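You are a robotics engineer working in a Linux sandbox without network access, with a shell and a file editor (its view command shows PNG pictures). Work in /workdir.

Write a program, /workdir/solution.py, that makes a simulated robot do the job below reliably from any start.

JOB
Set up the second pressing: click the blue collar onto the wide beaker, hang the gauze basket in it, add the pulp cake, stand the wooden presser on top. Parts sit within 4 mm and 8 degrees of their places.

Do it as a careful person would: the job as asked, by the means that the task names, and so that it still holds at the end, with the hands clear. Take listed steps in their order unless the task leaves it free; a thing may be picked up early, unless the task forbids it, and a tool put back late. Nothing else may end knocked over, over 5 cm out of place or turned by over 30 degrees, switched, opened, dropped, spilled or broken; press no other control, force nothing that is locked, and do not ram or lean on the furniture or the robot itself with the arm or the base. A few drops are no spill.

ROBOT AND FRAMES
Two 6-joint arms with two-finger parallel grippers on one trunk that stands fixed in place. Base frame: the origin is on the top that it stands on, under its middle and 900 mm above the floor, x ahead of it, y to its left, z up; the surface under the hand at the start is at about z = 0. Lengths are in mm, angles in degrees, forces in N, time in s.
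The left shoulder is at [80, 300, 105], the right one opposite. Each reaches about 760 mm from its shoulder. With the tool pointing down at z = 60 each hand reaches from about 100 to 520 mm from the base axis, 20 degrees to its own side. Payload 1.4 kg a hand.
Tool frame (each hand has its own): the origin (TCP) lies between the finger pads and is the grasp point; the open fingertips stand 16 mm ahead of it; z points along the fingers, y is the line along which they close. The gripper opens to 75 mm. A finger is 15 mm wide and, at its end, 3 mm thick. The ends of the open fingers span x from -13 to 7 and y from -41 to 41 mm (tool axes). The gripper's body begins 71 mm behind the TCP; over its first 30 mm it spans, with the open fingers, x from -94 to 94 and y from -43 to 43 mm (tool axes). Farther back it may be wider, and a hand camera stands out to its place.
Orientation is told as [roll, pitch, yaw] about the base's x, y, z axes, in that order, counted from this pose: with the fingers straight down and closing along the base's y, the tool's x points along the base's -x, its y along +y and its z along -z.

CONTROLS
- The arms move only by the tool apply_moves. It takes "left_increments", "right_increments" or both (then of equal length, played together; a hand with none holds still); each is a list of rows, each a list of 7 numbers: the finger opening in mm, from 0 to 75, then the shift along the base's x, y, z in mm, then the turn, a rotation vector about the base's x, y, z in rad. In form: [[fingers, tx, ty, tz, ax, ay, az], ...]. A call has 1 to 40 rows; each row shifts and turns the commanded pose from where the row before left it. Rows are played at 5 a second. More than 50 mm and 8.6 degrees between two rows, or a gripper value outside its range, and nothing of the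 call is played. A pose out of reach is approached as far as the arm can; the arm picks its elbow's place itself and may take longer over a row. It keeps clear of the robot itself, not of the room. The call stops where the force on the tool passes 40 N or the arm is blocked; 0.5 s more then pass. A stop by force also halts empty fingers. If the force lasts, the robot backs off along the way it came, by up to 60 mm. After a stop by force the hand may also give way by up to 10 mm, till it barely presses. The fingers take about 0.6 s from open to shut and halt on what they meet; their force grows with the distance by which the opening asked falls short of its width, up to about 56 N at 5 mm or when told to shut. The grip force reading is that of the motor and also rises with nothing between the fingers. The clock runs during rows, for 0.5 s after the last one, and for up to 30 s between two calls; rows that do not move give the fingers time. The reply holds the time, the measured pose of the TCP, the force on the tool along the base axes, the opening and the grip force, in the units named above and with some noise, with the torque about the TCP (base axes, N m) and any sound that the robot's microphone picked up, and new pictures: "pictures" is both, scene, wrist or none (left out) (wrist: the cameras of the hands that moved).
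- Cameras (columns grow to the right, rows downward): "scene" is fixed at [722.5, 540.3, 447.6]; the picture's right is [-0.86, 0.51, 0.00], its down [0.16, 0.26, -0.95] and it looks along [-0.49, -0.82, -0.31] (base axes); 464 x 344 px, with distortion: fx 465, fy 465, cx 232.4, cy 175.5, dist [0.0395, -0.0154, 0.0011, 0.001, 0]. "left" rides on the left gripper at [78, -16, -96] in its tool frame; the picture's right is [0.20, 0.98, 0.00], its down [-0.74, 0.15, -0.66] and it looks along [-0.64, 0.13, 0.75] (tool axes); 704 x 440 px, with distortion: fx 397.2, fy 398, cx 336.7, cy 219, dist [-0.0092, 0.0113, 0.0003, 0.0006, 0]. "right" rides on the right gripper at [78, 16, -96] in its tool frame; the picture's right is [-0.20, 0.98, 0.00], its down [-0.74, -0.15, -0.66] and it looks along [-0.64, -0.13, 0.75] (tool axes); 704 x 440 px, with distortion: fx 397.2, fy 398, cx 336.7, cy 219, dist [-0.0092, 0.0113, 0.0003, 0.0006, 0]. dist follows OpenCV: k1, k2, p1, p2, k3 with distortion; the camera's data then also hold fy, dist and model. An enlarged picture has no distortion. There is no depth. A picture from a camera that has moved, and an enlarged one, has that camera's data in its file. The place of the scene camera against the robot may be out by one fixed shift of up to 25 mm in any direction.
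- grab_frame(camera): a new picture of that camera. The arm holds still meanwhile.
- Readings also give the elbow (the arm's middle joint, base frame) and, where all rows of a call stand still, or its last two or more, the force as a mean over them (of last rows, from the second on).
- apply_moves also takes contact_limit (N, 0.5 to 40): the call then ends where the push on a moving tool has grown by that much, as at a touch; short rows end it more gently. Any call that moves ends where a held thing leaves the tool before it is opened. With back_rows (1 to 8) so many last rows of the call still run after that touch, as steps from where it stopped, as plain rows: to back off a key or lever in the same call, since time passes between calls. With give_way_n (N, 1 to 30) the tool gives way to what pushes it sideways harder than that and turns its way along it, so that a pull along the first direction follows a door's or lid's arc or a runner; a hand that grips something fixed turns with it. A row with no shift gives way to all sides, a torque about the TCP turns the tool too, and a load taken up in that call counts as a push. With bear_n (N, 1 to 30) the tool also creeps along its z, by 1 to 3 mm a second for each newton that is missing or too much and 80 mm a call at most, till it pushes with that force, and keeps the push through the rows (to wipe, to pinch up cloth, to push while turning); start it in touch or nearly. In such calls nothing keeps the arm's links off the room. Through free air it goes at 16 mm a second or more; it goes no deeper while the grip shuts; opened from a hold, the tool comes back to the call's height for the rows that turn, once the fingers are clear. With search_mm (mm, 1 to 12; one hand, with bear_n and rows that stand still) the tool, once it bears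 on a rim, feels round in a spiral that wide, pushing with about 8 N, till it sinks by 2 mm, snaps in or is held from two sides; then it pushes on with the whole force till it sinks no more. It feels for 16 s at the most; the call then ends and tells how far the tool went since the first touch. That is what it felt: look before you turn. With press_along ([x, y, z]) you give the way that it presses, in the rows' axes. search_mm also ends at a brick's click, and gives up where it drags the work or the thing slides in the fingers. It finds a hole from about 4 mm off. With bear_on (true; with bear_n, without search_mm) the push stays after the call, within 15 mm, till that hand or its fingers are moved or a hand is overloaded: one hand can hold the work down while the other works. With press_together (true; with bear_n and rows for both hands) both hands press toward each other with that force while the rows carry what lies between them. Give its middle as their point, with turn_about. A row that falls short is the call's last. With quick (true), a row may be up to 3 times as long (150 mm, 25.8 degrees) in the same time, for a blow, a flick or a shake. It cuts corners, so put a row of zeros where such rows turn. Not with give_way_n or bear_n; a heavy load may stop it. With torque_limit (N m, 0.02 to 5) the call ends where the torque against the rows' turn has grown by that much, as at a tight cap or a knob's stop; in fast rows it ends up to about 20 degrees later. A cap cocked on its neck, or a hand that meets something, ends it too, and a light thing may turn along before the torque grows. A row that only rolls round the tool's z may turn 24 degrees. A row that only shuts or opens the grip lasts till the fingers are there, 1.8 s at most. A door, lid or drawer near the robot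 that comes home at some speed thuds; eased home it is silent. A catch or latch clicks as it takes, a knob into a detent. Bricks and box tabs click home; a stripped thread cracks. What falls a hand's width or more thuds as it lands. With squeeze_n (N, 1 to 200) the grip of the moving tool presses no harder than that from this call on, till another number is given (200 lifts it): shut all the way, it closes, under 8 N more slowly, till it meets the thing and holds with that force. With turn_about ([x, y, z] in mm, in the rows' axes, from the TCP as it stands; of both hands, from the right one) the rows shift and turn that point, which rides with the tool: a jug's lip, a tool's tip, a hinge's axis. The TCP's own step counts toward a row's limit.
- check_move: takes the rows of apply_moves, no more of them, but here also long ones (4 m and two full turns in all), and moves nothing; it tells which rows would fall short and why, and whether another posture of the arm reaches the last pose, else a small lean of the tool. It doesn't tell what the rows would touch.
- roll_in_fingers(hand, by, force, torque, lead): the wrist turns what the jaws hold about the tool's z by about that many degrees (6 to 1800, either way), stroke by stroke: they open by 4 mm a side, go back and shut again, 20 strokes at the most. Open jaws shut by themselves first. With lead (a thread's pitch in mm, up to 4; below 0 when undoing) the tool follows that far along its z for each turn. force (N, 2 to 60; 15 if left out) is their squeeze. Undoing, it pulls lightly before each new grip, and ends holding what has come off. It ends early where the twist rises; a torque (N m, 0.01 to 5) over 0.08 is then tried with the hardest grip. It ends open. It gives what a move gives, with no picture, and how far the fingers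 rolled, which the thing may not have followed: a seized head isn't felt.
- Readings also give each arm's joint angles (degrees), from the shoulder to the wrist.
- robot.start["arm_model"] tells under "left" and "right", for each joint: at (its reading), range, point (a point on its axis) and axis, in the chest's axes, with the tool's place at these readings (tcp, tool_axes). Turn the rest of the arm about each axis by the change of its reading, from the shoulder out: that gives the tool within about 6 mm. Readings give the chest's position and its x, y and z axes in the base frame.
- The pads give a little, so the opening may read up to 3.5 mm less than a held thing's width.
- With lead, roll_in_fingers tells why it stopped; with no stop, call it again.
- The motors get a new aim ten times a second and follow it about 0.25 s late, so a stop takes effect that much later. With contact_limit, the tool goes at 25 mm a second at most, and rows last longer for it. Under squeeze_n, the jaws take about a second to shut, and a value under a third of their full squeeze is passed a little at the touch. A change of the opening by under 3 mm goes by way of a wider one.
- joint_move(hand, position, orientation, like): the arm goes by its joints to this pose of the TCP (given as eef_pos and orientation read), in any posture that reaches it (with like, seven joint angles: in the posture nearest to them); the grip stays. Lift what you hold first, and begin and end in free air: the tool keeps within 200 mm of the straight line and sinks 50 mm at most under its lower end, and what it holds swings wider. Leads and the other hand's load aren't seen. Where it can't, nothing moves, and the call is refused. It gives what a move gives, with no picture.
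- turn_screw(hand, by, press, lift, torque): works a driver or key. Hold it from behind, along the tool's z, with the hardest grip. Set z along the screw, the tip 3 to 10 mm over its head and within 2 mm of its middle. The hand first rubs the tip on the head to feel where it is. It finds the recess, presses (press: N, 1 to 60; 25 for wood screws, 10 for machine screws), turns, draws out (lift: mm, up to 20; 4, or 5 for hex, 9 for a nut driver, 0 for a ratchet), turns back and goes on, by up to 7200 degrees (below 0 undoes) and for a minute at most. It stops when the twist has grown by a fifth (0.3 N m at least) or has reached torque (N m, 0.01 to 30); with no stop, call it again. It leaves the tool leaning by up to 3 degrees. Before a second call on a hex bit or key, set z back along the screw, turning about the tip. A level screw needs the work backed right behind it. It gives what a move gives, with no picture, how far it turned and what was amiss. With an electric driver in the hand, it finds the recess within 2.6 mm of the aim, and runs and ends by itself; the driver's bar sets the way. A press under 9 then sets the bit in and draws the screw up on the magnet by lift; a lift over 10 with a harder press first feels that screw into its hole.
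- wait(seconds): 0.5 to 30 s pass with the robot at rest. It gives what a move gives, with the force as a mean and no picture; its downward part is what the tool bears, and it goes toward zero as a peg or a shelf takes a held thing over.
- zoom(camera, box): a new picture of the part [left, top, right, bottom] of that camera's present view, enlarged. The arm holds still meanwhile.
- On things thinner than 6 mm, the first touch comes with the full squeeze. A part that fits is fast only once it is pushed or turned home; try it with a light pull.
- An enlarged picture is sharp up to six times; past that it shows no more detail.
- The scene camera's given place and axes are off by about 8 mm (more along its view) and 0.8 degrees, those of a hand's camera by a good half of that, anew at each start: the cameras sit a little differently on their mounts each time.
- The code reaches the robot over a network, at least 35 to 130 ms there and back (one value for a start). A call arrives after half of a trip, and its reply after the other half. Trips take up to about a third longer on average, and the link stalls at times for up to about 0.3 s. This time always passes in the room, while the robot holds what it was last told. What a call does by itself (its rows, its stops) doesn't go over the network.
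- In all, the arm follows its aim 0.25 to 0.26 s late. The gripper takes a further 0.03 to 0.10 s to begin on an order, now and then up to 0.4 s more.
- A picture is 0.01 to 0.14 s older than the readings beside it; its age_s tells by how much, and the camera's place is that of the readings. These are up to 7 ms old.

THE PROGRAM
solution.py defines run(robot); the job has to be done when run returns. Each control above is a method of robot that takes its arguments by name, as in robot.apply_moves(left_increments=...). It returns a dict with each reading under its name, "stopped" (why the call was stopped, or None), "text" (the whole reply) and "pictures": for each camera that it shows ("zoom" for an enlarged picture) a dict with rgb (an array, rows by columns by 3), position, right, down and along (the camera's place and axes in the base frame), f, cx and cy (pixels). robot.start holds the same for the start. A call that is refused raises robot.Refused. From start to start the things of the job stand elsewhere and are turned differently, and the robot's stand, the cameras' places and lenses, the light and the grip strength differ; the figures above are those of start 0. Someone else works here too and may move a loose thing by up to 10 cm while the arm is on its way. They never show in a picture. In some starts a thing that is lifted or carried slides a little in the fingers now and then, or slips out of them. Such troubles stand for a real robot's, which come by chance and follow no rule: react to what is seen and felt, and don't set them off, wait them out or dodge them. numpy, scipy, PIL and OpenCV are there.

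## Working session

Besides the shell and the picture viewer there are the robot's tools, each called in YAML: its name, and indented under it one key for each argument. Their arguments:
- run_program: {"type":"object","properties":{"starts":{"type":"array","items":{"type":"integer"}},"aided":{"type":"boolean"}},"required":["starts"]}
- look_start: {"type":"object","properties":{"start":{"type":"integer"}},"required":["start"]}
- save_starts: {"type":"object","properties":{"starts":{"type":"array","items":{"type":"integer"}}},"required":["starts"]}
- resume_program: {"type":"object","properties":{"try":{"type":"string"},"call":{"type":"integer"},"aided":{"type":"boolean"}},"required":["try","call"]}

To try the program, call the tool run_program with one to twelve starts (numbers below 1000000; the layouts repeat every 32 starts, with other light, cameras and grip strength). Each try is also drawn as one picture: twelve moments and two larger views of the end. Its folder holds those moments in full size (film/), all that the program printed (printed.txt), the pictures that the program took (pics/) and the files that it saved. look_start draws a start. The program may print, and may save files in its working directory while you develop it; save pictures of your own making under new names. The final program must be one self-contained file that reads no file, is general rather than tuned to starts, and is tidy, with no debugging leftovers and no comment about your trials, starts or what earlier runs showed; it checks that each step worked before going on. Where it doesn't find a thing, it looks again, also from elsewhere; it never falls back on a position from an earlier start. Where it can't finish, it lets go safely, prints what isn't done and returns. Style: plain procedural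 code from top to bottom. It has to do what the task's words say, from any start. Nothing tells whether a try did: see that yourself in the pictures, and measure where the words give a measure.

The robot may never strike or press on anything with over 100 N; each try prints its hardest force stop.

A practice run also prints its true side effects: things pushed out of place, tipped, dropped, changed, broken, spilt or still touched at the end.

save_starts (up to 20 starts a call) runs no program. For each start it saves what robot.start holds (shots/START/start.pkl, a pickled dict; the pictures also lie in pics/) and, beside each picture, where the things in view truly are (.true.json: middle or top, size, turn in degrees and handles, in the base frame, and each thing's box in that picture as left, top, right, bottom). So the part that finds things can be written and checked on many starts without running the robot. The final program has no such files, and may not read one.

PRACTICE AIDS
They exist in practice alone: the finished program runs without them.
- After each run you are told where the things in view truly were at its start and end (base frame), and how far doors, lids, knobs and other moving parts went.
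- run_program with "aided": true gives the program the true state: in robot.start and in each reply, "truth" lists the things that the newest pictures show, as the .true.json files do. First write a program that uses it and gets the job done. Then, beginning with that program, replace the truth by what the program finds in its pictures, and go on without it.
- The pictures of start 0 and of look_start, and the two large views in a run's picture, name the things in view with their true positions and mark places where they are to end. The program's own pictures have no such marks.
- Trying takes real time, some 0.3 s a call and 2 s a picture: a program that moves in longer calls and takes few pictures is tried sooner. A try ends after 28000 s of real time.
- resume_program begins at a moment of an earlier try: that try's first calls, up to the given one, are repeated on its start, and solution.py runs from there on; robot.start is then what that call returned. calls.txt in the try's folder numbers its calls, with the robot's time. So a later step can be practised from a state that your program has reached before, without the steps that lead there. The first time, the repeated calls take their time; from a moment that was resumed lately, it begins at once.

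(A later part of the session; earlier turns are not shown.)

```bash
cd /workdir && ls && cat mk.sh lg.sh && cat src/10_head.py src/20_arms.py
```

```text
a1.py
a2.py
arms.pkl
dbg.py
dets.pkl
dev.py
em.py
em2.py
em3.py
em4.py
ex1.py
ex10.py
ex11.py
ex12.py
ex2.py
ex3.py
ex4.py
ex5.py
ex6.py
ex7.py
ex8.py
ex9.py
fing.py
fing2.py
geo.py
k1.pkl
k1.py
k2.py
k3.py
k4.py
k5.py
k6.py
k7.py
k8.pkl
k8.py
k9.py
kin.py
lg.sh
lib.py
mk.sh
mont.py
mounts.pkl
mv.py
pics
pl.py
pl2.py
runs
shots
solution.py
src
src_old1
start0
tab.py
tv.py
v
#!/bin/bash
cd /workdir; if [ "$1" = final ]; then cat src/*.py > solution.py; else cat src/*.py dbg.py $1 > solution.py; fi; python3 -c "import ast;ast.parse(open('solution.py').read())"
#!/bin/bash
# lg.sh RUNGLOB from to : compact log
f=$(ls -d runs/$1*)/printed.txt
awk -v a="$2" -v b="$3" 'BEGIN{on=(a=="")} a!=""&&$0~a{on=1} b!=""&&on&&$0~b{exit} on' $f | awk '/^ *fit /{k=$2; if(k==last){buf=$0; next} if(buf!="")print buf; buf=$0; last=k; next} {if(buf!="")print buf; buf=""; last=""; print}' | sed 's/  */ /g; s/\[ /[/g' | cut -c1-200
"""Sets up the second pressing: collar onto the beaker, basket into the collar,
pulp cake into the basket, presser onto the cake.

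Every part is round, so the hand cameras find it by fitting circles of known size.
Lengths are in mm and poses are (position, rotation matrix) in the base frame.
"""
from types import SimpleNamespace

import cv2
import numpy as np
from scipy.ndimage import gaussian_filter1d, maximum_filter
from scipy.optimize import least_squares

HANDS = ("left", "right")
UP = np.array([0.0, 0.0, 1.0])
TOOL_DOWN = np.diag([-1.0, 1.0, -1.0])
JOINTS = [0, 1, 3, 4, 5, 6]  # the six of the seven joint readings that move
BACKLASH = np.array([0.19, 0.05, 0.04, 0.09, 0.1, 0.1])  # degrees by which each link trails its joint's reading
SLACK = BACKLASH + [0.42, 0.92, 0.95, 0.7, 0.65, 0.58]  # and by which it trails its command
# What is unknown about an arm, as mean and spread: the zeros of its joints and a twist of the hand, in degrees,
# and the error of the tool's place in the starting posture, in mm.
ERROR_MEAN = np.array([0, 0.6, -0.5, 2, 0, 0, 0, -0.3, 0, 0.5, 0, -1.5])
ERROR_SPREAD = np.array([0.9, 0.8, 1, 2.2, 2.5, 2.2, 0.5, 0.5, 0.3, 1.5, 2.5, 2])

# The parts, measured from the middle of their foot.
#   rings:   (radius, height, kind of edge that the circle makes in a picture)
#   profile: (radius, height) of the outside, from the foot up
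#   search:  height and radii of the circles by which the part is first spotted
#   handle:  (inner radius, outer radius, height, colour)
PARTS = {
    "collar": dict(
        feature="blue", search=(13, (62.5, 40)), handle=(64, 127, 14, "blue"),
        rings=[(62.5, 15, "outline"), (62.0, 0.5, "outline"),
               (42.3, 15, "hole"), (40, 12.8, "hole"), (40, 10, "hole")],
        profile=[(62.0, 0.5), (62.5, 15)]),
    "beaker": dict(
        feature="light", search=(80, (55.4,)), rings=[(55.4, 79.6, "ridge")],
        profile=[(56, 0), (56, 80)]),
    "basket": dict(
        feature="light", search=(58, (38.6,)), handle=(57, 118, 57, "red"),
        rings=[(38.6, 58, "ridge"), (47, 43, "step")],
        profile=[(36, 0), (38, 3), (38, 42), (47, 42.5), (47, 43), (38.5, 43.5), (39.5, 58)]),
    "cake": dict(
        feature="light", search=(24, (24,)),
        rings=[(23.5, 25, "outline"), (24.3, 21, "outline"), (24.3, 2, "outline")],
        profile=[(24.3, 2), (24.3, 21), (23.5, 25)]),
    "presser": dict(
        feature="wood", search=(12, (33.5,)),
        rings=[(33.5, 1, "outline"), (33.5, 13.5, "outline"), (30, 16, "outline"),
               (15.2, 65, "outline"), (15.2, 73, "outline"), (11.5, 77.5, "outline")],
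        profile=[(33.5, 1), (33.5, 13.5), (30, 16), (15, 16.5), (10, 25), (10, 58),
                 (15.2, 65), (15.2, 73), (11.5, 77.5)]),
    "tumbler": dict(
        feature="light", search=(104, (37.2,)), rings=[(37.2, 104, "ridge")],
        profile=[(32, 0), (37, 105)]),
}

# How each part is taken and where it goes.
#   pinch:   radius and height on the part of the spot that the fingers close on
#   depth:   how far ahead of the TCP that spot lies
#   opening: of the fingers on the way in;  width: while they hold;  squeeze: in N
#   onto:    the part that it is centred on;  entry, seat: height of its foot over that part's foot
#            as it reaches the rim and as it is let go
STEPS = {
    "collar": dict(pinch=(51.2, 11), depth=10, pitch=15, opening=46, width=22.5, squeeze=40,
                   onto="beaker", entry=80, seat=70),
    "basket": dict(pinch=(38.3, 54.5), depth=11, pitch=15, opening=26, width=2, squeeze=25,
                   onto="collar", entry=15, seat=-28),
    "cake": dict(pinch=(0, 15), depth=11, pitch=22, opening=75, width=50, squeeze=12,
                 onto="basket", entry=58, seat=19),
    "presser": dict(pinch=(0, 69), depth=-18, pitch=8, opening=50, width=30, squeeze=40,
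                    onto="basket", entry=58, seat=28),
}
PITCHES = (0, 8, 15, 22, 30)
CLEAR = 125  # a height above all the dishes on the counter

# Postures, the same for both arms.
PARKED = np.array([0, -28, 95, 80, 90, 0.0])
FIRST_LOOK = np.array([10, -25, 95, 82, 80, 60.0])
SURVEY = np.array([[42, -29, 104, 82, 62, 112], [20, -5, 80, 82, 63, 112],
                   [0, -22, 92, 82, 75, 112], [5, -28, 104, 82, 100, 112.0]])
WIDER_SURVEY = np.array([[0, -22, 92, 82, 100, -112], [-15, -29, 104, 82, 118, -112], [-10, -15, 90, 84, 90, 0],
                         [25, -10, 90, 84, 90, 0], [60, -5, 85, 84, 90, 0], [70, -15, 90, 82, 80, -100.0]])

# The right hand's camera in its tool frame; the left one is its mirror image.
MOUNT_POSITION = np.array([78.3, 16.1, -96.1])
MOUNT_AXES = np.array([[-0.2029, 0.9792, 0.0], [-0.7386, -0.1530, -0.6565], [-0.6428, -0.1332, 0.7543]]).T
# A finger in the tool frame, y counted from its pad: its outline as the camera sees it, and convex pieces.
FINGER_OUTLINE = np.array([[8, 17.6, -40.5], [7.7, 6.6, -13.5], [7.2, 1.6, 15.6], [5, 0, 15.6],
                           [-4.9, 0, 16.4], [-17.8, -0.5, -0.5], [-48.5, 1.6, -35.5]])
FINGER_PIECES = [np.array([[7.5, 2.5, 16.5], [7, 0, 16.5], [-5, 0, 16.5], [-5, 2.5, 16.5],
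                           [8, 6.6, -13.5], [8, 0, -13.5], [-29, 0, -13.5], [-29, 6.6, -13.5]]),
                 np.array([[8, 6.6, -13.5], [8, 0, -13.5], [-29, 0, -13.5], [-29, 6.6, -13.5],
                           [9, 24, -52], [9, 0, -52], [-70, 0, -52], [-70, 24, -52]]),
                 np.array([[x, y, z] for x in (11, -94) for y in (-60, 27) for z in (-51, -62)])]


class Setback(Exception):
    """A step didn't go as planned."""


# ---------------------------------------------------------------- geometry

def unit(v):
    return v / (np.linalg.norm(v, axis=-1, keepdims=True) + 1e-12)


def rotation(vector):
    return cv2.Rodrigues(np.array(vector, float))[0]


def rotation_vector(matrix):
    skew = np.array([matrix[2, 1] - matrix[1, 2], matrix[0, 2] - matrix[2, 0], matrix[1, 0] - matrix[0, 1]]) / 2
    sine, cosine = np.linalg.norm(skew), (np.trace(matrix) - 1) / 2
    if sine < 1e-3 and cosine < 0:
        return cv2.Rodrigues(np.ascontiguousarray(matrix))[0].ravel()
    return skew * np.arctan2(sine, cosine) / max(sine, 1e-12)


def about_z(degrees):
    return rotation([0, 0, np.radians(degrees)])


def swing(a, b):
    """The shortest rotation that takes direction a to direction b."""
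    axis = np.cross(a, b)
    return rotation(unit(axis) * np.arctan2(np.linalg.norm(axis), a @ b))


def angle_between(a, b):
    return np.degrees(np.arctan2(np.linalg.norm(np.cross(a, b)), a @ b))


def heading(v):
    return np.degrees(np.arctan2(v[..., 1], v[..., 0]))


def direction(degrees):
    a = np.radians(degrees)
    return np.stack([np.cos(a), np.sin(a), np.zeros_like(a)], -1)


def place_points(pose, points):
    return pose[0] + points @ pose[1].T


def compose(a, b):
    return a[0] + a[1] @ b[0], a[1] @ b[1]


def invert(pose):
    return -pose[1].T @ pose[0], pose[1].T


def circle(radius, height, count=48):
    return radius * direction(np.arange(count) * 360 / count) + height * UP


# ---------------------------------------------------------------- arms

def make_arm(robot, hand):
    model, chest = robot.start["arm_model"][hand], np.array(robot.start["chest position"])
    left, _, right = np.linalg.svd(np.array(model["tool_axes"]).T)
    limits = np.array(model["range"], float)[JOINTS]
    arm = SimpleNamespace(
        robot=robot, hand=hand, zero=np.array(model["at"])[JOINTS], low=limits[:, 0] + 3, high=limits[:, 1] - 3,
        points=np.array(model["point"])[JOINTS] + chest, axes=unit(np.array(model["axis"], float)[JOINTS]),
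        tool=(np.array(model["tcp"]) + chest, left @ right), mount=nominal_mount(hand),
        lead=np.zeros(6), grip=75.0, load=None)
    set_errors(arm, ERROR_MEAN)
    note(arm, robot.start)
    return arm


def set_errors(arm, errors):
    arm.errors, arm.offsets, arm.twist = errors, errors[:6], rotation(np.radians(errors[6:9]))
    arm.shift = arm.tool[0] + errors[9:] - chain(arm, arm.zero + arm.offsets)[0][0]


def note(arm, reply):
    arm.q = np.array(reply[arm.hand + "_joint angles"])[JOINTS] - BACKLASH * np.clip(arm.lead / SLACK, -1, 1)
    arm.opening = reply[arm.hand + "_opening"]
    return reply


def chain(arm, angles):
    """The tool's pose and the joints' points and axes, for one posture or many."""
    turns = np.radians(angles - arm.zero)[..., None, None]
    shift, turned = np.zeros(angles.shape[:-1] + (3,)), np.eye(3)
    points, axes = [], []
    for i, (point, axis) in enumerate(zip(arm.points, arm.axes)):
        cross, turn = np.cross(np.eye(3), axis), turns[..., i, :, :]
        points.append(shift + turned @ point)
        turned = turned @ (np.eye(3) + np.sin(turn) * cross + (1 - np.cos(turn)) * (cross @ cross))
        axes.append(turned @ axis)
        shift = points[-1] - turned @ point
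    return (shift + turned @ arm.tool[0], turned @ arm.tool[1]), np.stack(points, -2), np.stack(axes, -2)


def tool_pose(arm, q=None):
    """Where the tool truly is in this posture (the present one if none is given)."""
    position, axes = chain(arm, (arm.q if q is None else q) + arm.offsets)[0]
    return position + arm.shift, axes @ arm.twist


def solve(arm, pose, seed=None, lever=200.0):
    """Joint readings that come closest to one pose or many, and by how much they miss.

    A turn of one radian counts as much as `lever` mm: a short lever gives up the orientation first.
    """
    pose = pose[0] - arm.shift, pose[1] @ arm.twist.T
    if seed is None:
        seed = np.tile([0.0, 0, 90, 70, 90, 0], pose[0].shape[:-1] + (1,))
        seed[..., 0] = heading(pose[0] - arm.points[0]) * arm.axes[0][2]
    q = np.clip(seed, arm.low, arm.high)
    for _ in range(30):
        (position, turned), points, axes = chain(arm, q + arm.offsets)
        miss = np.concatenate([pose[0] - position, lever / 2 * np.cross(turned, pose[1], axis=-2).sum(-1)], -1)
        slopes = np.concatenate([np.cross(axes, position[..., None, :] - points), lever * axes], -1)
        pull = (slopes @ miss[..., None])[..., 0]
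        slopes = slopes * ~((q >= arm.high) & (pull > 0) | (q <= arm.low) & (pull < 0))[..., None]
        step = np.degrees(np.linalg.solve(slopes @ np.swapaxes(slopes, -1, -2) + 100 * np.eye(6),
                                          slopes @ miss[..., None])[..., 0])
        if np.abs(step).max() < 0.005:
            break
        q = np.clip(q + step / np.maximum(1, np.abs(step).max(-1, keepdims=True) / 20), arm.low, arm.high)
    return q, np.linalg.norm(pose[0] - position, axis=-1) + lever / 1.4 * np.linalg.norm(turned - pose[1], axis=(-2, -1))


def play(arm, rows, **options):
    """Plays rows of shift and turn with the present grip; returns the last reply. A stop is a setback."""
    rows = [[float(arm.grip), *map(float, row)] for row in rows]
    for first in range(0, len(rows), 40):
        reply = note(arm, arm.robot.apply_moves(**{arm.hand + "_increments": rows[first:first + 40]}, **options))
        if reply["stopped"]:
            arm.lead = np.zeros(6)
            raise Setback(reply["stopped"])
    return reply


def rows_through(arm, commands):
    """The shifts and turns that take the commanded pose from each posture to the next."""
    positions, axes = chain(arm, np.array(commands))[0]
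    return [np.r_[positions[i + 1] - positions[i], rotation_vector(axes[i + 1] @ axes[i].T)]
            for i in range(len(commands) - 1)]


def follow(arm, path, **options):
    """Takes the arm through these postures, commanding each joint ahead by as much as it trails."""
    reached, commands = arm.q, [arm.q + arm.lead]
    for q in path:
        moves = np.abs(q - reached) > 0.08
        arm.lead = np.where(moves, SLACK * np.sign(q - reached), np.clip(arm.lead, -SLACK, SLACK))
        reached = np.where(moves, q, reached)
        commands.append(reached + arm.lead)
    rows = []
    for row in rows_through(arm, commands):
        count = int(max(np.linalg.norm(row[:3]) / 45, np.linalg.norm(row[3:]) / 0.14)) + 1
        rows += [row / count] * count
    reply = play(arm, rows + [np.zeros(6)], **options)
    if np.abs(reached - arm.q).max() > 1.2:
        arm.lead = commands[-1] - arm.q
    return reply


def can_reach(arm, postures):
    """Whether the arm can go through these postures without meeting the robot itself."""
    way = np.vstack([np.linspace(a, b, 4)[1:] for a, b in zip([arm.q, *postures], postures)])
    rows = [[float(arm.grip), *map(float, row)] for row in rows_through(arm, [arm.q + arm.lead, *way])]
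    return "fall short" not in arm.robot.check_move(**{arm.hand + "_increments": rows})["text"]


def eased(steps):
    """Shares of a move, row by row, that start and end slowly."""
    count = int(steps) + 1
    return (1 - np.cos(np.pi * np.arange(1, count + 1) / count))[:, None] / 2


def travel(arm, q):
    """Moves by the joints, for long ways above everything."""
    distance = np.linalg.norm(tool_pose(arm, q)[0] - tool_pose(arm)[0])
    return follow(arm, arm.q + eased(max(distance / 24, np.abs(q - arm.q).max() / 4.5) + 1) * (q - arm.q))


def glide(arm, pose, pace=10.0, lever=200.0, **options):
    """Moves the tool along a straight line, by about `pace` mm a row."""
    position, axes = tool_pose(arm)
    turn = rotation_vector(pose[1] @ axes.T)
    shares = eased(max(np.linalg.norm(pose[0] - position), 200 * np.linalg.norm(turn)) / pace)
    poses = position + shares * (pose[0] - position), np.array([rotation(s * turn) @ axes for s in shares])
    return follow(arm, solve(arm, poses, np.tile(arm.q, (len(shares), 1)), lever)[0], **options)


def settle(arm, pose, within=1.0):
    """Corrects the tool's place until it is right sideways, and nearly so in height; returns how far off it stays."""
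    for tries_left in range(4, -1, -1):
        miss = pose[0] - tool_pose(arm)[0]
        if not tries_left or np.hypot(*miss[:2]) < within and abs(miss[2]) < 1.5 * within:
            return np.linalg.norm(miss)
        glide(arm, pose, 5)


def set_grip(arm, opening, squeeze=200):
    arm.grip = opening
    return play(arm, np.zeros((3, 6)), squeeze_n=squeeze)
```

```bash
cd /workdir && cat src/30_vision.py src/40_world.py
```

```text
# ---------------------------------------------------------------- pictures

def nominal_mount(hand):
    if hand == "right":
        return MOUNT_POSITION, MOUNT_AXES
    mirror = np.diag([1.0, -1.0, 1.0])
    return mirror @ MOUNT_POSITION, mirror @ MOUNT_AXES @ np.diag([-1.0, 1.0, 1.0])


def project(view, points, camera=None):
    """Pixels of points; those behind the camera or far outside its view land off the picture."""
    position, axes = camera or view["camera"]
    local = (points - position) @ axes
    depth = np.maximum(local[..., 2], 1.0)
    x, y = np.clip(local[..., 0] / depth, -3, 3), np.clip(local[..., 1] / depth, -3, 3)
    fx, fy, cx, cy, k1, k2, p1, p2 = view["lens"]
    r2 = x * x + y * y
    k = 1 + k1 * r2 + k2 * r2 * r2
    return np.stack([cx + fx * (x * k + 2 * p1 * x * y + p2 * (r2 + 2 * x * x)),
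                     cy + fy * (y * k + 2 * p2 * x * y + p1 * (r2 + 2 * y * y))], -1)


def sample(image, pixels):
    """The image's values at these pixels, zero outside it."""
    pixels = np.asarray(pixels, np.float32)
    grid = pixels if pixels.ndim == 3 else pixels.reshape(1, -1, 2)
    return cv2.remap(image, grid, None, cv2.INTER_LINEAR).reshape(pixels.shape[:-1])


def features(rgb):
    """Brightness and the three colours that matter, with the colour cast taken out."""
    image = rgb.astype(np.float32) + 1
    grey = image[::4, ::4].reshape(-1, 3)
    grey = grey[(np.ptp(grey, axis=1) < 0.35 * grey.max(1)) & (grey[:, 1] > 20) & (grey.max(1) < 240)]
    if len(grey) > 100:
        image = image / np.median(grey / grey[:, 1:2], axis=0)
    red, green, blue = cv2.split(image.astype(np.float32))
    level = (red + green + blue) / 3
    return dict(light=np.sqrt(level + 10) / 5,
                blue=(blue - (red + green) / 2) / (0.25 * level + 55),
                wood=np.clip(2 * np.minimum(1.3 * (red - green), 1.3 * (green - blue)), -10, red - blue + 10)
                / (0.45 * level + 40),
                red=(red - green - np.abs(green - blue)) / (0.5 * level + 60))


def paint(mask, pixels, value=0.0):
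    hull = cv2.convexHull(np.round(pixels.reshape(-1, 2) * 4).astype(np.int32))
    cv2.fillConvexPoly(mask, hull, value, shift=2)


def aim_view(view, tool, mount):
    """Sets where the picture was taken from, and marks the pixels that the fingers leave free."""
    view["tool"], view["camera"] = tool, compose(tool, mount)
    free = np.ones(view["light"].shape, np.float32)
    for side in (1, -1):
        for piece in FINGER_PIECES:
            paint(free, project(view, (piece + [0, view["opening"] / 2, 0]) * [1, side, 1], mount))
    view["free"] = cv2.erode(free, np.ones((7, 7)), borderValue=0)
    return view


def hide(view, name, pose):
    """A copy of the view in which this part's pixels are no longer free."""
    part, free = PARTS[name], np.ones_like(view["free"])
    rings = [project(view, place_points(pose, circle(r, z))) for r, z in part["profile"]]
    for lower, upper in zip(rings, rings[1:]):
        paint(free, np.vstack([lower, upper]))
    if name == "collar":
        paint(free, project(view, place_points(pose, circle(39, 12))), 1.0)
    if "handle" in part:
        inner, outer, top, _ = part["handle"]
        box = np.array([[x, y, z] for x in (inner - 18, outer) for y in (-11, 11) for z in (top - 10, top + 1)])
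        paint(free, project(view, place_points(pose, box)))
    return dict(view, free=view["free"] * cv2.erode(free, np.ones((7, 7))))


def trace_edges(image, pixels, normals, kinds, reach):
    """For each pixel, the offset along its normal to the best edge within reach, and that edge's strength."""
    steps = np.arange(-np.ceil(reach) - 4, np.ceil(reach) + 4.1, 0.5)
    along = pixels[:, None] + normals[:, None] * steps[None, :, None]
    across = normals[:, None, ::-1] * [1, -1]
    along = np.clip(along, 1, np.array(image.shape[::-1]) - 2.0)
    profiles = sum(sample(image, along + k * across) for k in (-1, 0, 1)) / 3
    slope = 5.5 * gaussian_filter1d(profiles, 1.8, axis=1, order=1)
    ridge = -22 * gaussian_filter1d(profiles, 2.2, axis=1, order=2)
    kinds = kinds[:, None]
    answer = np.select([kinds == "outline", kinds == "hole", kinds == "ridge"], [-slope, slope, ridge], np.abs(slope))
    peaks = (answer >= np.roll(answer, 1, 1)) & (answer >= np.roll(answer, -1, 1)) & (np.abs(steps) <= reach)
    merit = peaks * answer / (np.abs(answer) + 0.25) * np.exp(-0.5 * (steps / reach) ** 2)
    best = np.clip(merit.argmax(1), 1, len(steps) - 2)
    rows = np.arange(len(pixels))
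    before, at, after = answer[rows, best - 1], answer[rows, best], answer[rows, best + 1]
    fine = np.clip(0.25 * (after - before) / np.maximum(2 * at - before - after, 1e-6), -0.25, 0.25)
    return steps[best] + fine, np.where(merit.max(1) > 0, at, 0.0)


def calibrate_mount(hand, views):
    """Where the camera truly sits on the hand, from the outline of the fingers in several pictures."""
    position, axes = nominal_mount(hand)
    models = []
    for view in views:
        points, tangents = [], []
        for side in (1, -1):
            corners = (FINGER_OUTLINE + [0, view["opening"] / 2, 0]) * [1, side, 1]
            for k, count in enumerate((8, 10, 1, 2, 5, 10) if view["opening"] > 45 else (8, 10)):
                points += [corners[k] + (i + 0.5) / count * (corners[k + 1] - corners[k]) for i in range(count)]
                tangents += [unit(corners[k + 1] - corners[k])] * count
        models.append((view, np.array(points), np.array(tangents)))

    shifts = np.mgrid[-14:15, -14:15, -14:15].reshape(3, -1).T
    score = 0
    for view, points, _ in models:
        light = cv2.GaussianBlur(view["light"], (0, 0), 0.8)
        edges = np.minimum(np.hypot(cv2.Sobel(light, -1, 1, 0), cv2.Sobel(light, -1, 0, 1)), 0.6)
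        pixels = project(view, points[points[:, 2] > -20] - shifts[:, None], (position, axes))
        score = score + sample(cv2.GaussianBlur(edges, (0, 0), 1.5), pixels).sum(1)

    def mount(x):
        return position + x[:3], rotation(x[3:] / 100) @ axes

    x = np.r_[shifts[np.argmax(score)], 0.0, 0.0, 0.0]
    for reach in (6, 4, 3, 2, 2):
        normal_matrix, gradient = np.diag([0, 0, 0, 9.0, 9.0, 9.0]), -9 * np.r_[0, 0, 0, x[3:]]
        for view, points, tangents in models:
            pixels = project(view, points, mount(x))
            normals = unit(project(view, points + 0.1 * tangents, mount(x)) - pixels)[:, ::-1] * [1, -1]
            offset, strength = trace_edges(view["light"], pixels, normals, np.array(["step"] * len(points)), reach)
            slopes = np.stack([((project(view, points, mount(x + d)) - pixels) * normals).sum(1) / 0.01
                               for d in 0.01 * np.eye(6)], 1)
            weight = np.minimum(strength / 0.15, 1) / (1 + (4 * offset / reach) ** 2)
            normal_matrix += slopes.T @ (weight[:, None] * slopes)
            gradient += slopes.T @ (weight * offset)
        x = x + np.linalg.solve(normal_matrix + 0.01 * np.eye(6), gradient)
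    return mount(x)


# ---------------------------------------------------------------- finding parts

def visible_rings(view, name, pose):
    """Points of the part's rings that make an edge in this view: place, outward direction and kind."""
    part = PARTS[name]
    eye = pose[1].T @ (view["camera"][0] - pose[0])
    corners = np.array(part["profile"], float)
    solid = np.vstack([np.linspace(a, b, 2 + int(abs(b[1] - a[1]) / 3)) for a, b in zip(corners, corners[1:])])
    holes = np.array([ring[:2] for ring in part["rings"] if ring[2] == "hole"])
    points, kinds = [], []
    for radius, height, kind in part["rings"]:
        ring = circle(radius, height, int(30 + 1.3 * radius))
        others = holes if kind == "hole" else solid[solid[:, 1] > height + 1] if kind == "step" else solid
        share = (others[:, 1] - eye[2]) / (height - eye[2])
        beyond = np.linalg.norm(eye[:2] + share[:, None, None] * (ring - eye)[:, :2], axis=2) - others[:, :1]
        if kind != "ridge":
            ring = ring[(beyond.max(0) < 0.05) if kind == "hole" else (beyond.min(0) > -0.05)]
        points.append(ring)
        kinds += [kind] * len(ring)
    points = np.vstack(points)
    return points, unit(points * [1, 1, 0]), np.array(kinds)


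def fit_part(view, name, pose, doubt, reach=7.0):
    """Draws the part's rings onto the picture's edges.

    The given pose is the first guess, good to doubt = (mm of height, degrees of tilt).
    Returns the pose, the share of its edges that are in view, and the share of those that were found.
    """
    part = PARTS[name]
    pivot = part["search"][0] * UP
    prior = np.diag(1 / np.array([30, 30, doubt[0], np.radians(doubt[1]), np.radians(doubt[1])]) ** 2)

    def posed(x):
        axes = rotation([x[3], x[4], 0]) @ pose[1]
        return pose[0] + x[:3] + (pose[1] - axes) @ pivot, axes

    x = np.zeros(5)
    for width in np.r_[np.geomspace(reach, 2, 5), 2]:
        points, outward, kinds = visible_rings(view, name, posed(x))
        pixels = project(view, place_points(posed(x), points))
        free = sample(view["free"], pixels) > 0.9
        if free.sum() < 12:
            return dict(name=name, pose=pose, seen=0.0, support=0.0)
        points, outward, kinds, pixels = points[free], outward[free], kinds[free], pixels[free]
        tangents = project(view, place_points(posed(x), points + 0.1 * np.cross(UP, outward))) - pixels
        normals = unit(tangents)[:, ::-1] * [1, -1]
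        normals *= np.sign(((project(view, place_points(posed(x), points + 0.1 * outward)) - pixels)
                            * normals).sum(1) + 1e-9)[:, None]
        offset, strength = trace_edges(view[part["feature"]], pixels, normals, kinds, width)
        slopes = np.stack([((project(view, place_points(posed(x + d), points)) - pixels) * normals).sum(1) / d.sum()
                           for d in np.diag([0.01, 0.01, 0.01, 1e-4, 1e-4])], 1)
        rough = 0.5 + (name == "cake") * 250 / np.linalg.norm(view["camera"][0] - pose[0])
        step = np.zeros(5)
        for _ in range(4):
            miss = offset - slopes @ step
            weight = np.minimum(strength / 0.15, 1) / (1 + (miss / max(width / 3, rough)) ** 2) ** 2 / (2 * rough) ** 2
            information = slopes.T @ (weight[:, None] * slopes)
            step = np.linalg.solve(information + prior, slopes.T @ (weight * offset) - prior @ x)
        x = x + step
    found = (np.abs(offset - slopes @ step) < 0.4 + rough) * np.clip(strength / 0.12, 0, 1)
    return dict(name=name, pose=posed(x), seen=free.mean(), support=found.mean(), information=information)


def spot_circles(view, name, around, span, count):
    """Places near `around` where the picture shows the part's circles, the clearest first."""
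    height, radii = PARTS[name]["search"]
    step = max(np.clip((view["camera"][0][2] - around[2] - height) / 250, 0.7, 1.5), radii[0] / 45)
    ticks = np.arange(-span - radii[0], span + radii[0], step)
    grid = np.stack([*np.meshgrid(ticks, ticks), np.zeros((len(ticks),) * 2)], -1)
    pixels = project(view, around + grid + height * UP)
    flat = cv2.GaussianBlur(sample(view[PARTS[name]["feature"]], pixels), (0, 0), 0.8)
    gx, gy = cv2.Sobel(flat, -1, 1, 0), cv2.Sobel(flat, -1, 0, 1)
    damping = cv2.erode(sample(view["free"], pixels), np.ones((3, 3))) / (gx * gx + gy * gy + 0.15)
    cosine, sine = (gx * gx - gy * gy) * damping, 2 * gx * gy * damping
    half = int(1.1 * radii[0] / step) + 4
    ky, kx = np.mgrid[-half:half + 1, -half:half + 1] * step
    twice = 2 * np.arctan2(ky, kx)
    scores = []
    scales = np.linspace(0.92, 1.08, 5)
    for scale in scales:
        band = sum(np.exp(-0.5 * ((np.hypot(kx, ky) - scale * r) / (1.2 * step)) ** 2) for r in radii)
        band /= band.sum()
        scores.append(sum(cv2.filter2D(image, -1, (band * wave).astype(np.float32), borderType=cv2.BORDER_CONSTANT)
                          for image, wave in ((cosine, np.cos(twice)), (sine, np.sin(twice)))))
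    score = np.max(scores, 0) * (np.linalg.norm(grid, axis=2) < span)
    peaks = np.argwhere((score == maximum_filter(score, int(12 / step))) & (score > 0.1))
    places = []
    for row, column in sorted(peaks, key=lambda peak: -score[tuple(peak)])[:count]:
        scale = scales[np.argmax([s[row, column] for s in scores])]
        eye = view["camera"][0]
        places.append(eye + (around + grid[row, column] + height * UP - eye) / scale - height * UP)
    return places


def surface(view, feature, pose, radii, height):
    """The feature's values where level circles on a part are in view."""
    pixels = project(view, place_points(pose, np.vstack([circle(r, height, 36) for r in radii])))
    values = sample(view[feature], pixels)[sample(view["free"], pixels) > 0.9]
    return values if len(values) > 5 else np.zeros(1)


def find_handle(view, name, pose):
    """The pose turned so that its x points along the part's handle; None if the handle doesn't show."""
    inner, outer, height, colour = PARTS[name]["handle"]
    angles = np.arange(0, 360, 2.0)
    along, across = direction(angles)[:, None], direction(angles + 90)[:, None]
    spine = along * np.linspace(inner + 4, outer - 8, 12)[:, None] + height * UP
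    shares = []
    for offsets in ((-6, 0, 6), (-24, 24)):
        pixels = project(view, place_points(pose, np.concatenate([spine + k * across for k in offsets], 1)))
        free = sample(view["free"], pixels) > 0.9
        shares.append(((sample(view[colour], pixels) > 0.5) & free).sum(1) / np.maximum(free.sum(1), 12))
    score = gaussian_filter1d(shares[0] - shares[1], 1, mode="wrap")
    return (pose[0], pose[1] @ about_z(angles[score.argmax()])) if score.max() > 0.55 else None


def looks_right(view, name, pose):
    """Whether the inside of a fitted outline has the part's colour."""
    if name == "collar":
        return np.mean(surface(view, "blue", pose, (46, 52, 58), 15) > 0.45) > 0.7
    if name == "presser":
        return np.mean(surface(view, "wood", pose, (10, 20, 27), 15) > 0.45) > 0.7
    if name == "cake":
        top = surface(view, "light", pose, (4, 11, 18), 26)
        return np.percentile(top, 10) > 2.1 and np.std(top) < 0.25
    return True


def detect(view, name, around, span, doubt=(8.0, 3.0), count=4):
    """All good sightings of a standing part with its foot near `around`, the best first."""
    sightings = []
    for place in spot_circles(view, name, around, span, count):
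        fit = fit_part(view, name, (place, np.eye(3)), doubt)
        if fit["seen"] < 0.3 or fit["support"] < 0.5 or not looks_right(view, name, fit["pose"]):
            continue
        fit["score"] = fit["support"] * min(1.0, 0.3 + fit["seen"])
        turned = find_handle(view, name, fit["pose"]) if "handle" in PARTS[name] else None
        fit.update(pose=turned or fit["pose"], handle=turned is not None)
        sightings.append(fit)
    return sorted(sightings, key=lambda fit: -fit["score"])


# ---------------------------------------------------------------- keeping track of the counter

def take_view(arm):
    """A new picture from this hand, with the fingers marked in it."""
    picture = play(arm, [np.zeros(6)], pictures="wrist")["pictures"][arm.hand]
    view = dict(features(picture["rgb"]), arm=arm, q=arm.q, opening=arm.opening,
                lens=(picture["f"], picture["fy"], picture["cx"], picture["cy"], *picture["dist"][:4]))
    arm.lens = view["lens"]
    return aim_view(view, tool_pose(arm), arm.mount)


def level(pose, height=None):
    """The pose stood upright, at the given height or its own."""
    return np.r_[pose[0][:2], pose[0][2] if height is None else height], about_z(heading(pose[1][:, 0]))


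def record(cell, view, fit):
    """Keeps a sighting of a part that stands on the counter."""
    rough = {"cake": 5.0, "presser": 2.5, "tumbler": 3.0}.get(fit["name"], 1.0)
    spread = (np.linalg.inv(fit["information"] + np.diag([1e-4, 1e-4, 1e-4, 10, 10]))
              + np.diag(np.square(rough * np.array([1, 1, 1, 0.015, 0.015]))))
    height, local = PARTS[fit["name"]]["search"][0], compose(invert(view["tool"]), fit["pose"])
    cell.sightings.append(dict(
        arm=view["arm"], q=view["q"], stand=(fit["name"], cell.moves[fit["name"]]), foot=fit["pose"][0], height=height,
        local=np.c_[place_points(local, height * UP), local[1][:, 2]], weight=np.linalg.cholesky(np.linalg.inv(spread)).T))


def calibrate(cell):
    """Finds the arms' errors under which all sightings agree with parts that stand level on the counter."""
    stands = sorted({sighting["stand"] for sighting in cell.sightings})
    groups = []
    for arm in cell.arms:
        own = [sighting for sighting in cell.sightings if sighting["arm"] is arm]
        groups.append({key: np.array([sighting[key] for sighting in own]) for key in ("q", "height", "local", "weight")})
        groups[-1]["index"] = [stands.index(sighting["stand"]) for sighting in own]

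    def misfit(x):
        misses = [x[:24]]
        for arm, scaled, group in zip(cell.arms, x[:24].reshape(2, 12), groups):
            set_errors(arm, ERROR_MEAN + ERROR_SPREAD * scaled)
            if group["index"]:
                position, axes = tool_pose(arm, group["q"])
                middle, axis = np.moveaxis(axes @ group["local"], 2, 0)
                expected = np.c_[x[24:].reshape(-1, 2)[group["index"]], group["height"]]
                miss = np.c_[position + middle - expected, np.cross(UP, axis)[:, :2]]
                misses.append((group["weight"] @ miss[..., None]).ravel())
        return np.concatenate(misses)

    feet = {sighting["stand"]: sighting["foot"] for sighting in cell.sightings}
    x = np.concatenate([(arm.errors - ERROR_MEAN) / ERROR_SPREAD for arm in cell.arms]
                       + [feet[stand][:2] for stand in stands])
    for loss in ("linear", "soft_l1"):
        x = least_squares(misfit, x, loss=loss, f_scale=1.5, max_nfev=40).x
    misfit(x)
    for (name, moves), place in zip(stands, x[24:].reshape(-1, 2)):
        if moves == cell.moves[name]:
            cell.poses[name] = np.r_[place, 0.0], cell.poses[name][1]


def radius_of(name):
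    return max(radius for radius, _ in PARTS[name]["profile"])


def height_of(name):
    return PARTS[name]["profile"][-1][1]


def plausible(cell, fit, leeway):
    """Whether a sighting stands on the counter, and not where another part is."""
    name, foot = fit["name"], fit["pose"][0]
    return (fit["score"] > 0.7 and abs(foot[2]) < leeway and (name != "basket" or fit["handle"]) and all(
        np.linalg.norm(pose[0][:2] - foot[:2]) > radius_of(name) + radius_of(other) - 10
        for other, pose in cell.poses.items() if other != name))


def search(cell, name, views):
    """Looks for a part all over these pictures, and takes the place that most of them agree on."""
    leeway = 45 if name in ("collar", "basket", "presser") else 25 if name == "cake" else 14
    found = []
    for view in views:
        aim_view(view, tool_pose(view["arm"], view["q"]), view["arm"].mount)
        below = view["camera"][0] * [1, 1, 0]
        found += [(view, fit) for fit in detect(view, name, below, 380, count=5) if plausible(cell, fit, leeway)]
    groups = [[(view, fit) for view, fit in found if np.linalg.norm((fit["pose"][0] - centre["pose"][0])[:2]) < 1.5 * leeway]
              for _, centre in found]
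    if groups:
        best = max(groups, key=lambda group: sum(fit["score"] - abs(fit["pose"][0][2]) / leeway / 2 for _, fit in group))
        cell.moves[name] += 1
        cell.poses[name] = level(max((fit for _, fit in best), key=lambda fit: fit["score"] + fit["handle"])["pose"], 0)
        for view, fit in best:
            record(cell, view, fit)
        calibrate(cell)
    return bool(groups)


def views_from(arm, postures):
    views = []
    arm.grip = 0
    for q in postures:
        travel(arm, q)
        views.append(take_view(arm))
    travel(arm, PARKED)
    return views


def survey(cell):
    """Finds the cameras' true places, the parts, and the joints' offsets."""
    views = []
    for arm in cell.arms:
        glide(arm, (tool_pose(arm)[0] + [-30, 0, 90], rotation([0, -0.26, 0]) @ TOOL_DOWN), 20)
        travel(arm, FIRST_LOOK)
        own = [take_view(arm)] + views_from(arm, SURVEY)
        arm.mount = calibrate_mount(arm.hand, own)
        views += own
    for name in ("collar", "basket", "presser", "beaker", "cake", "tumbler"):
        search(cell, name, views)
```

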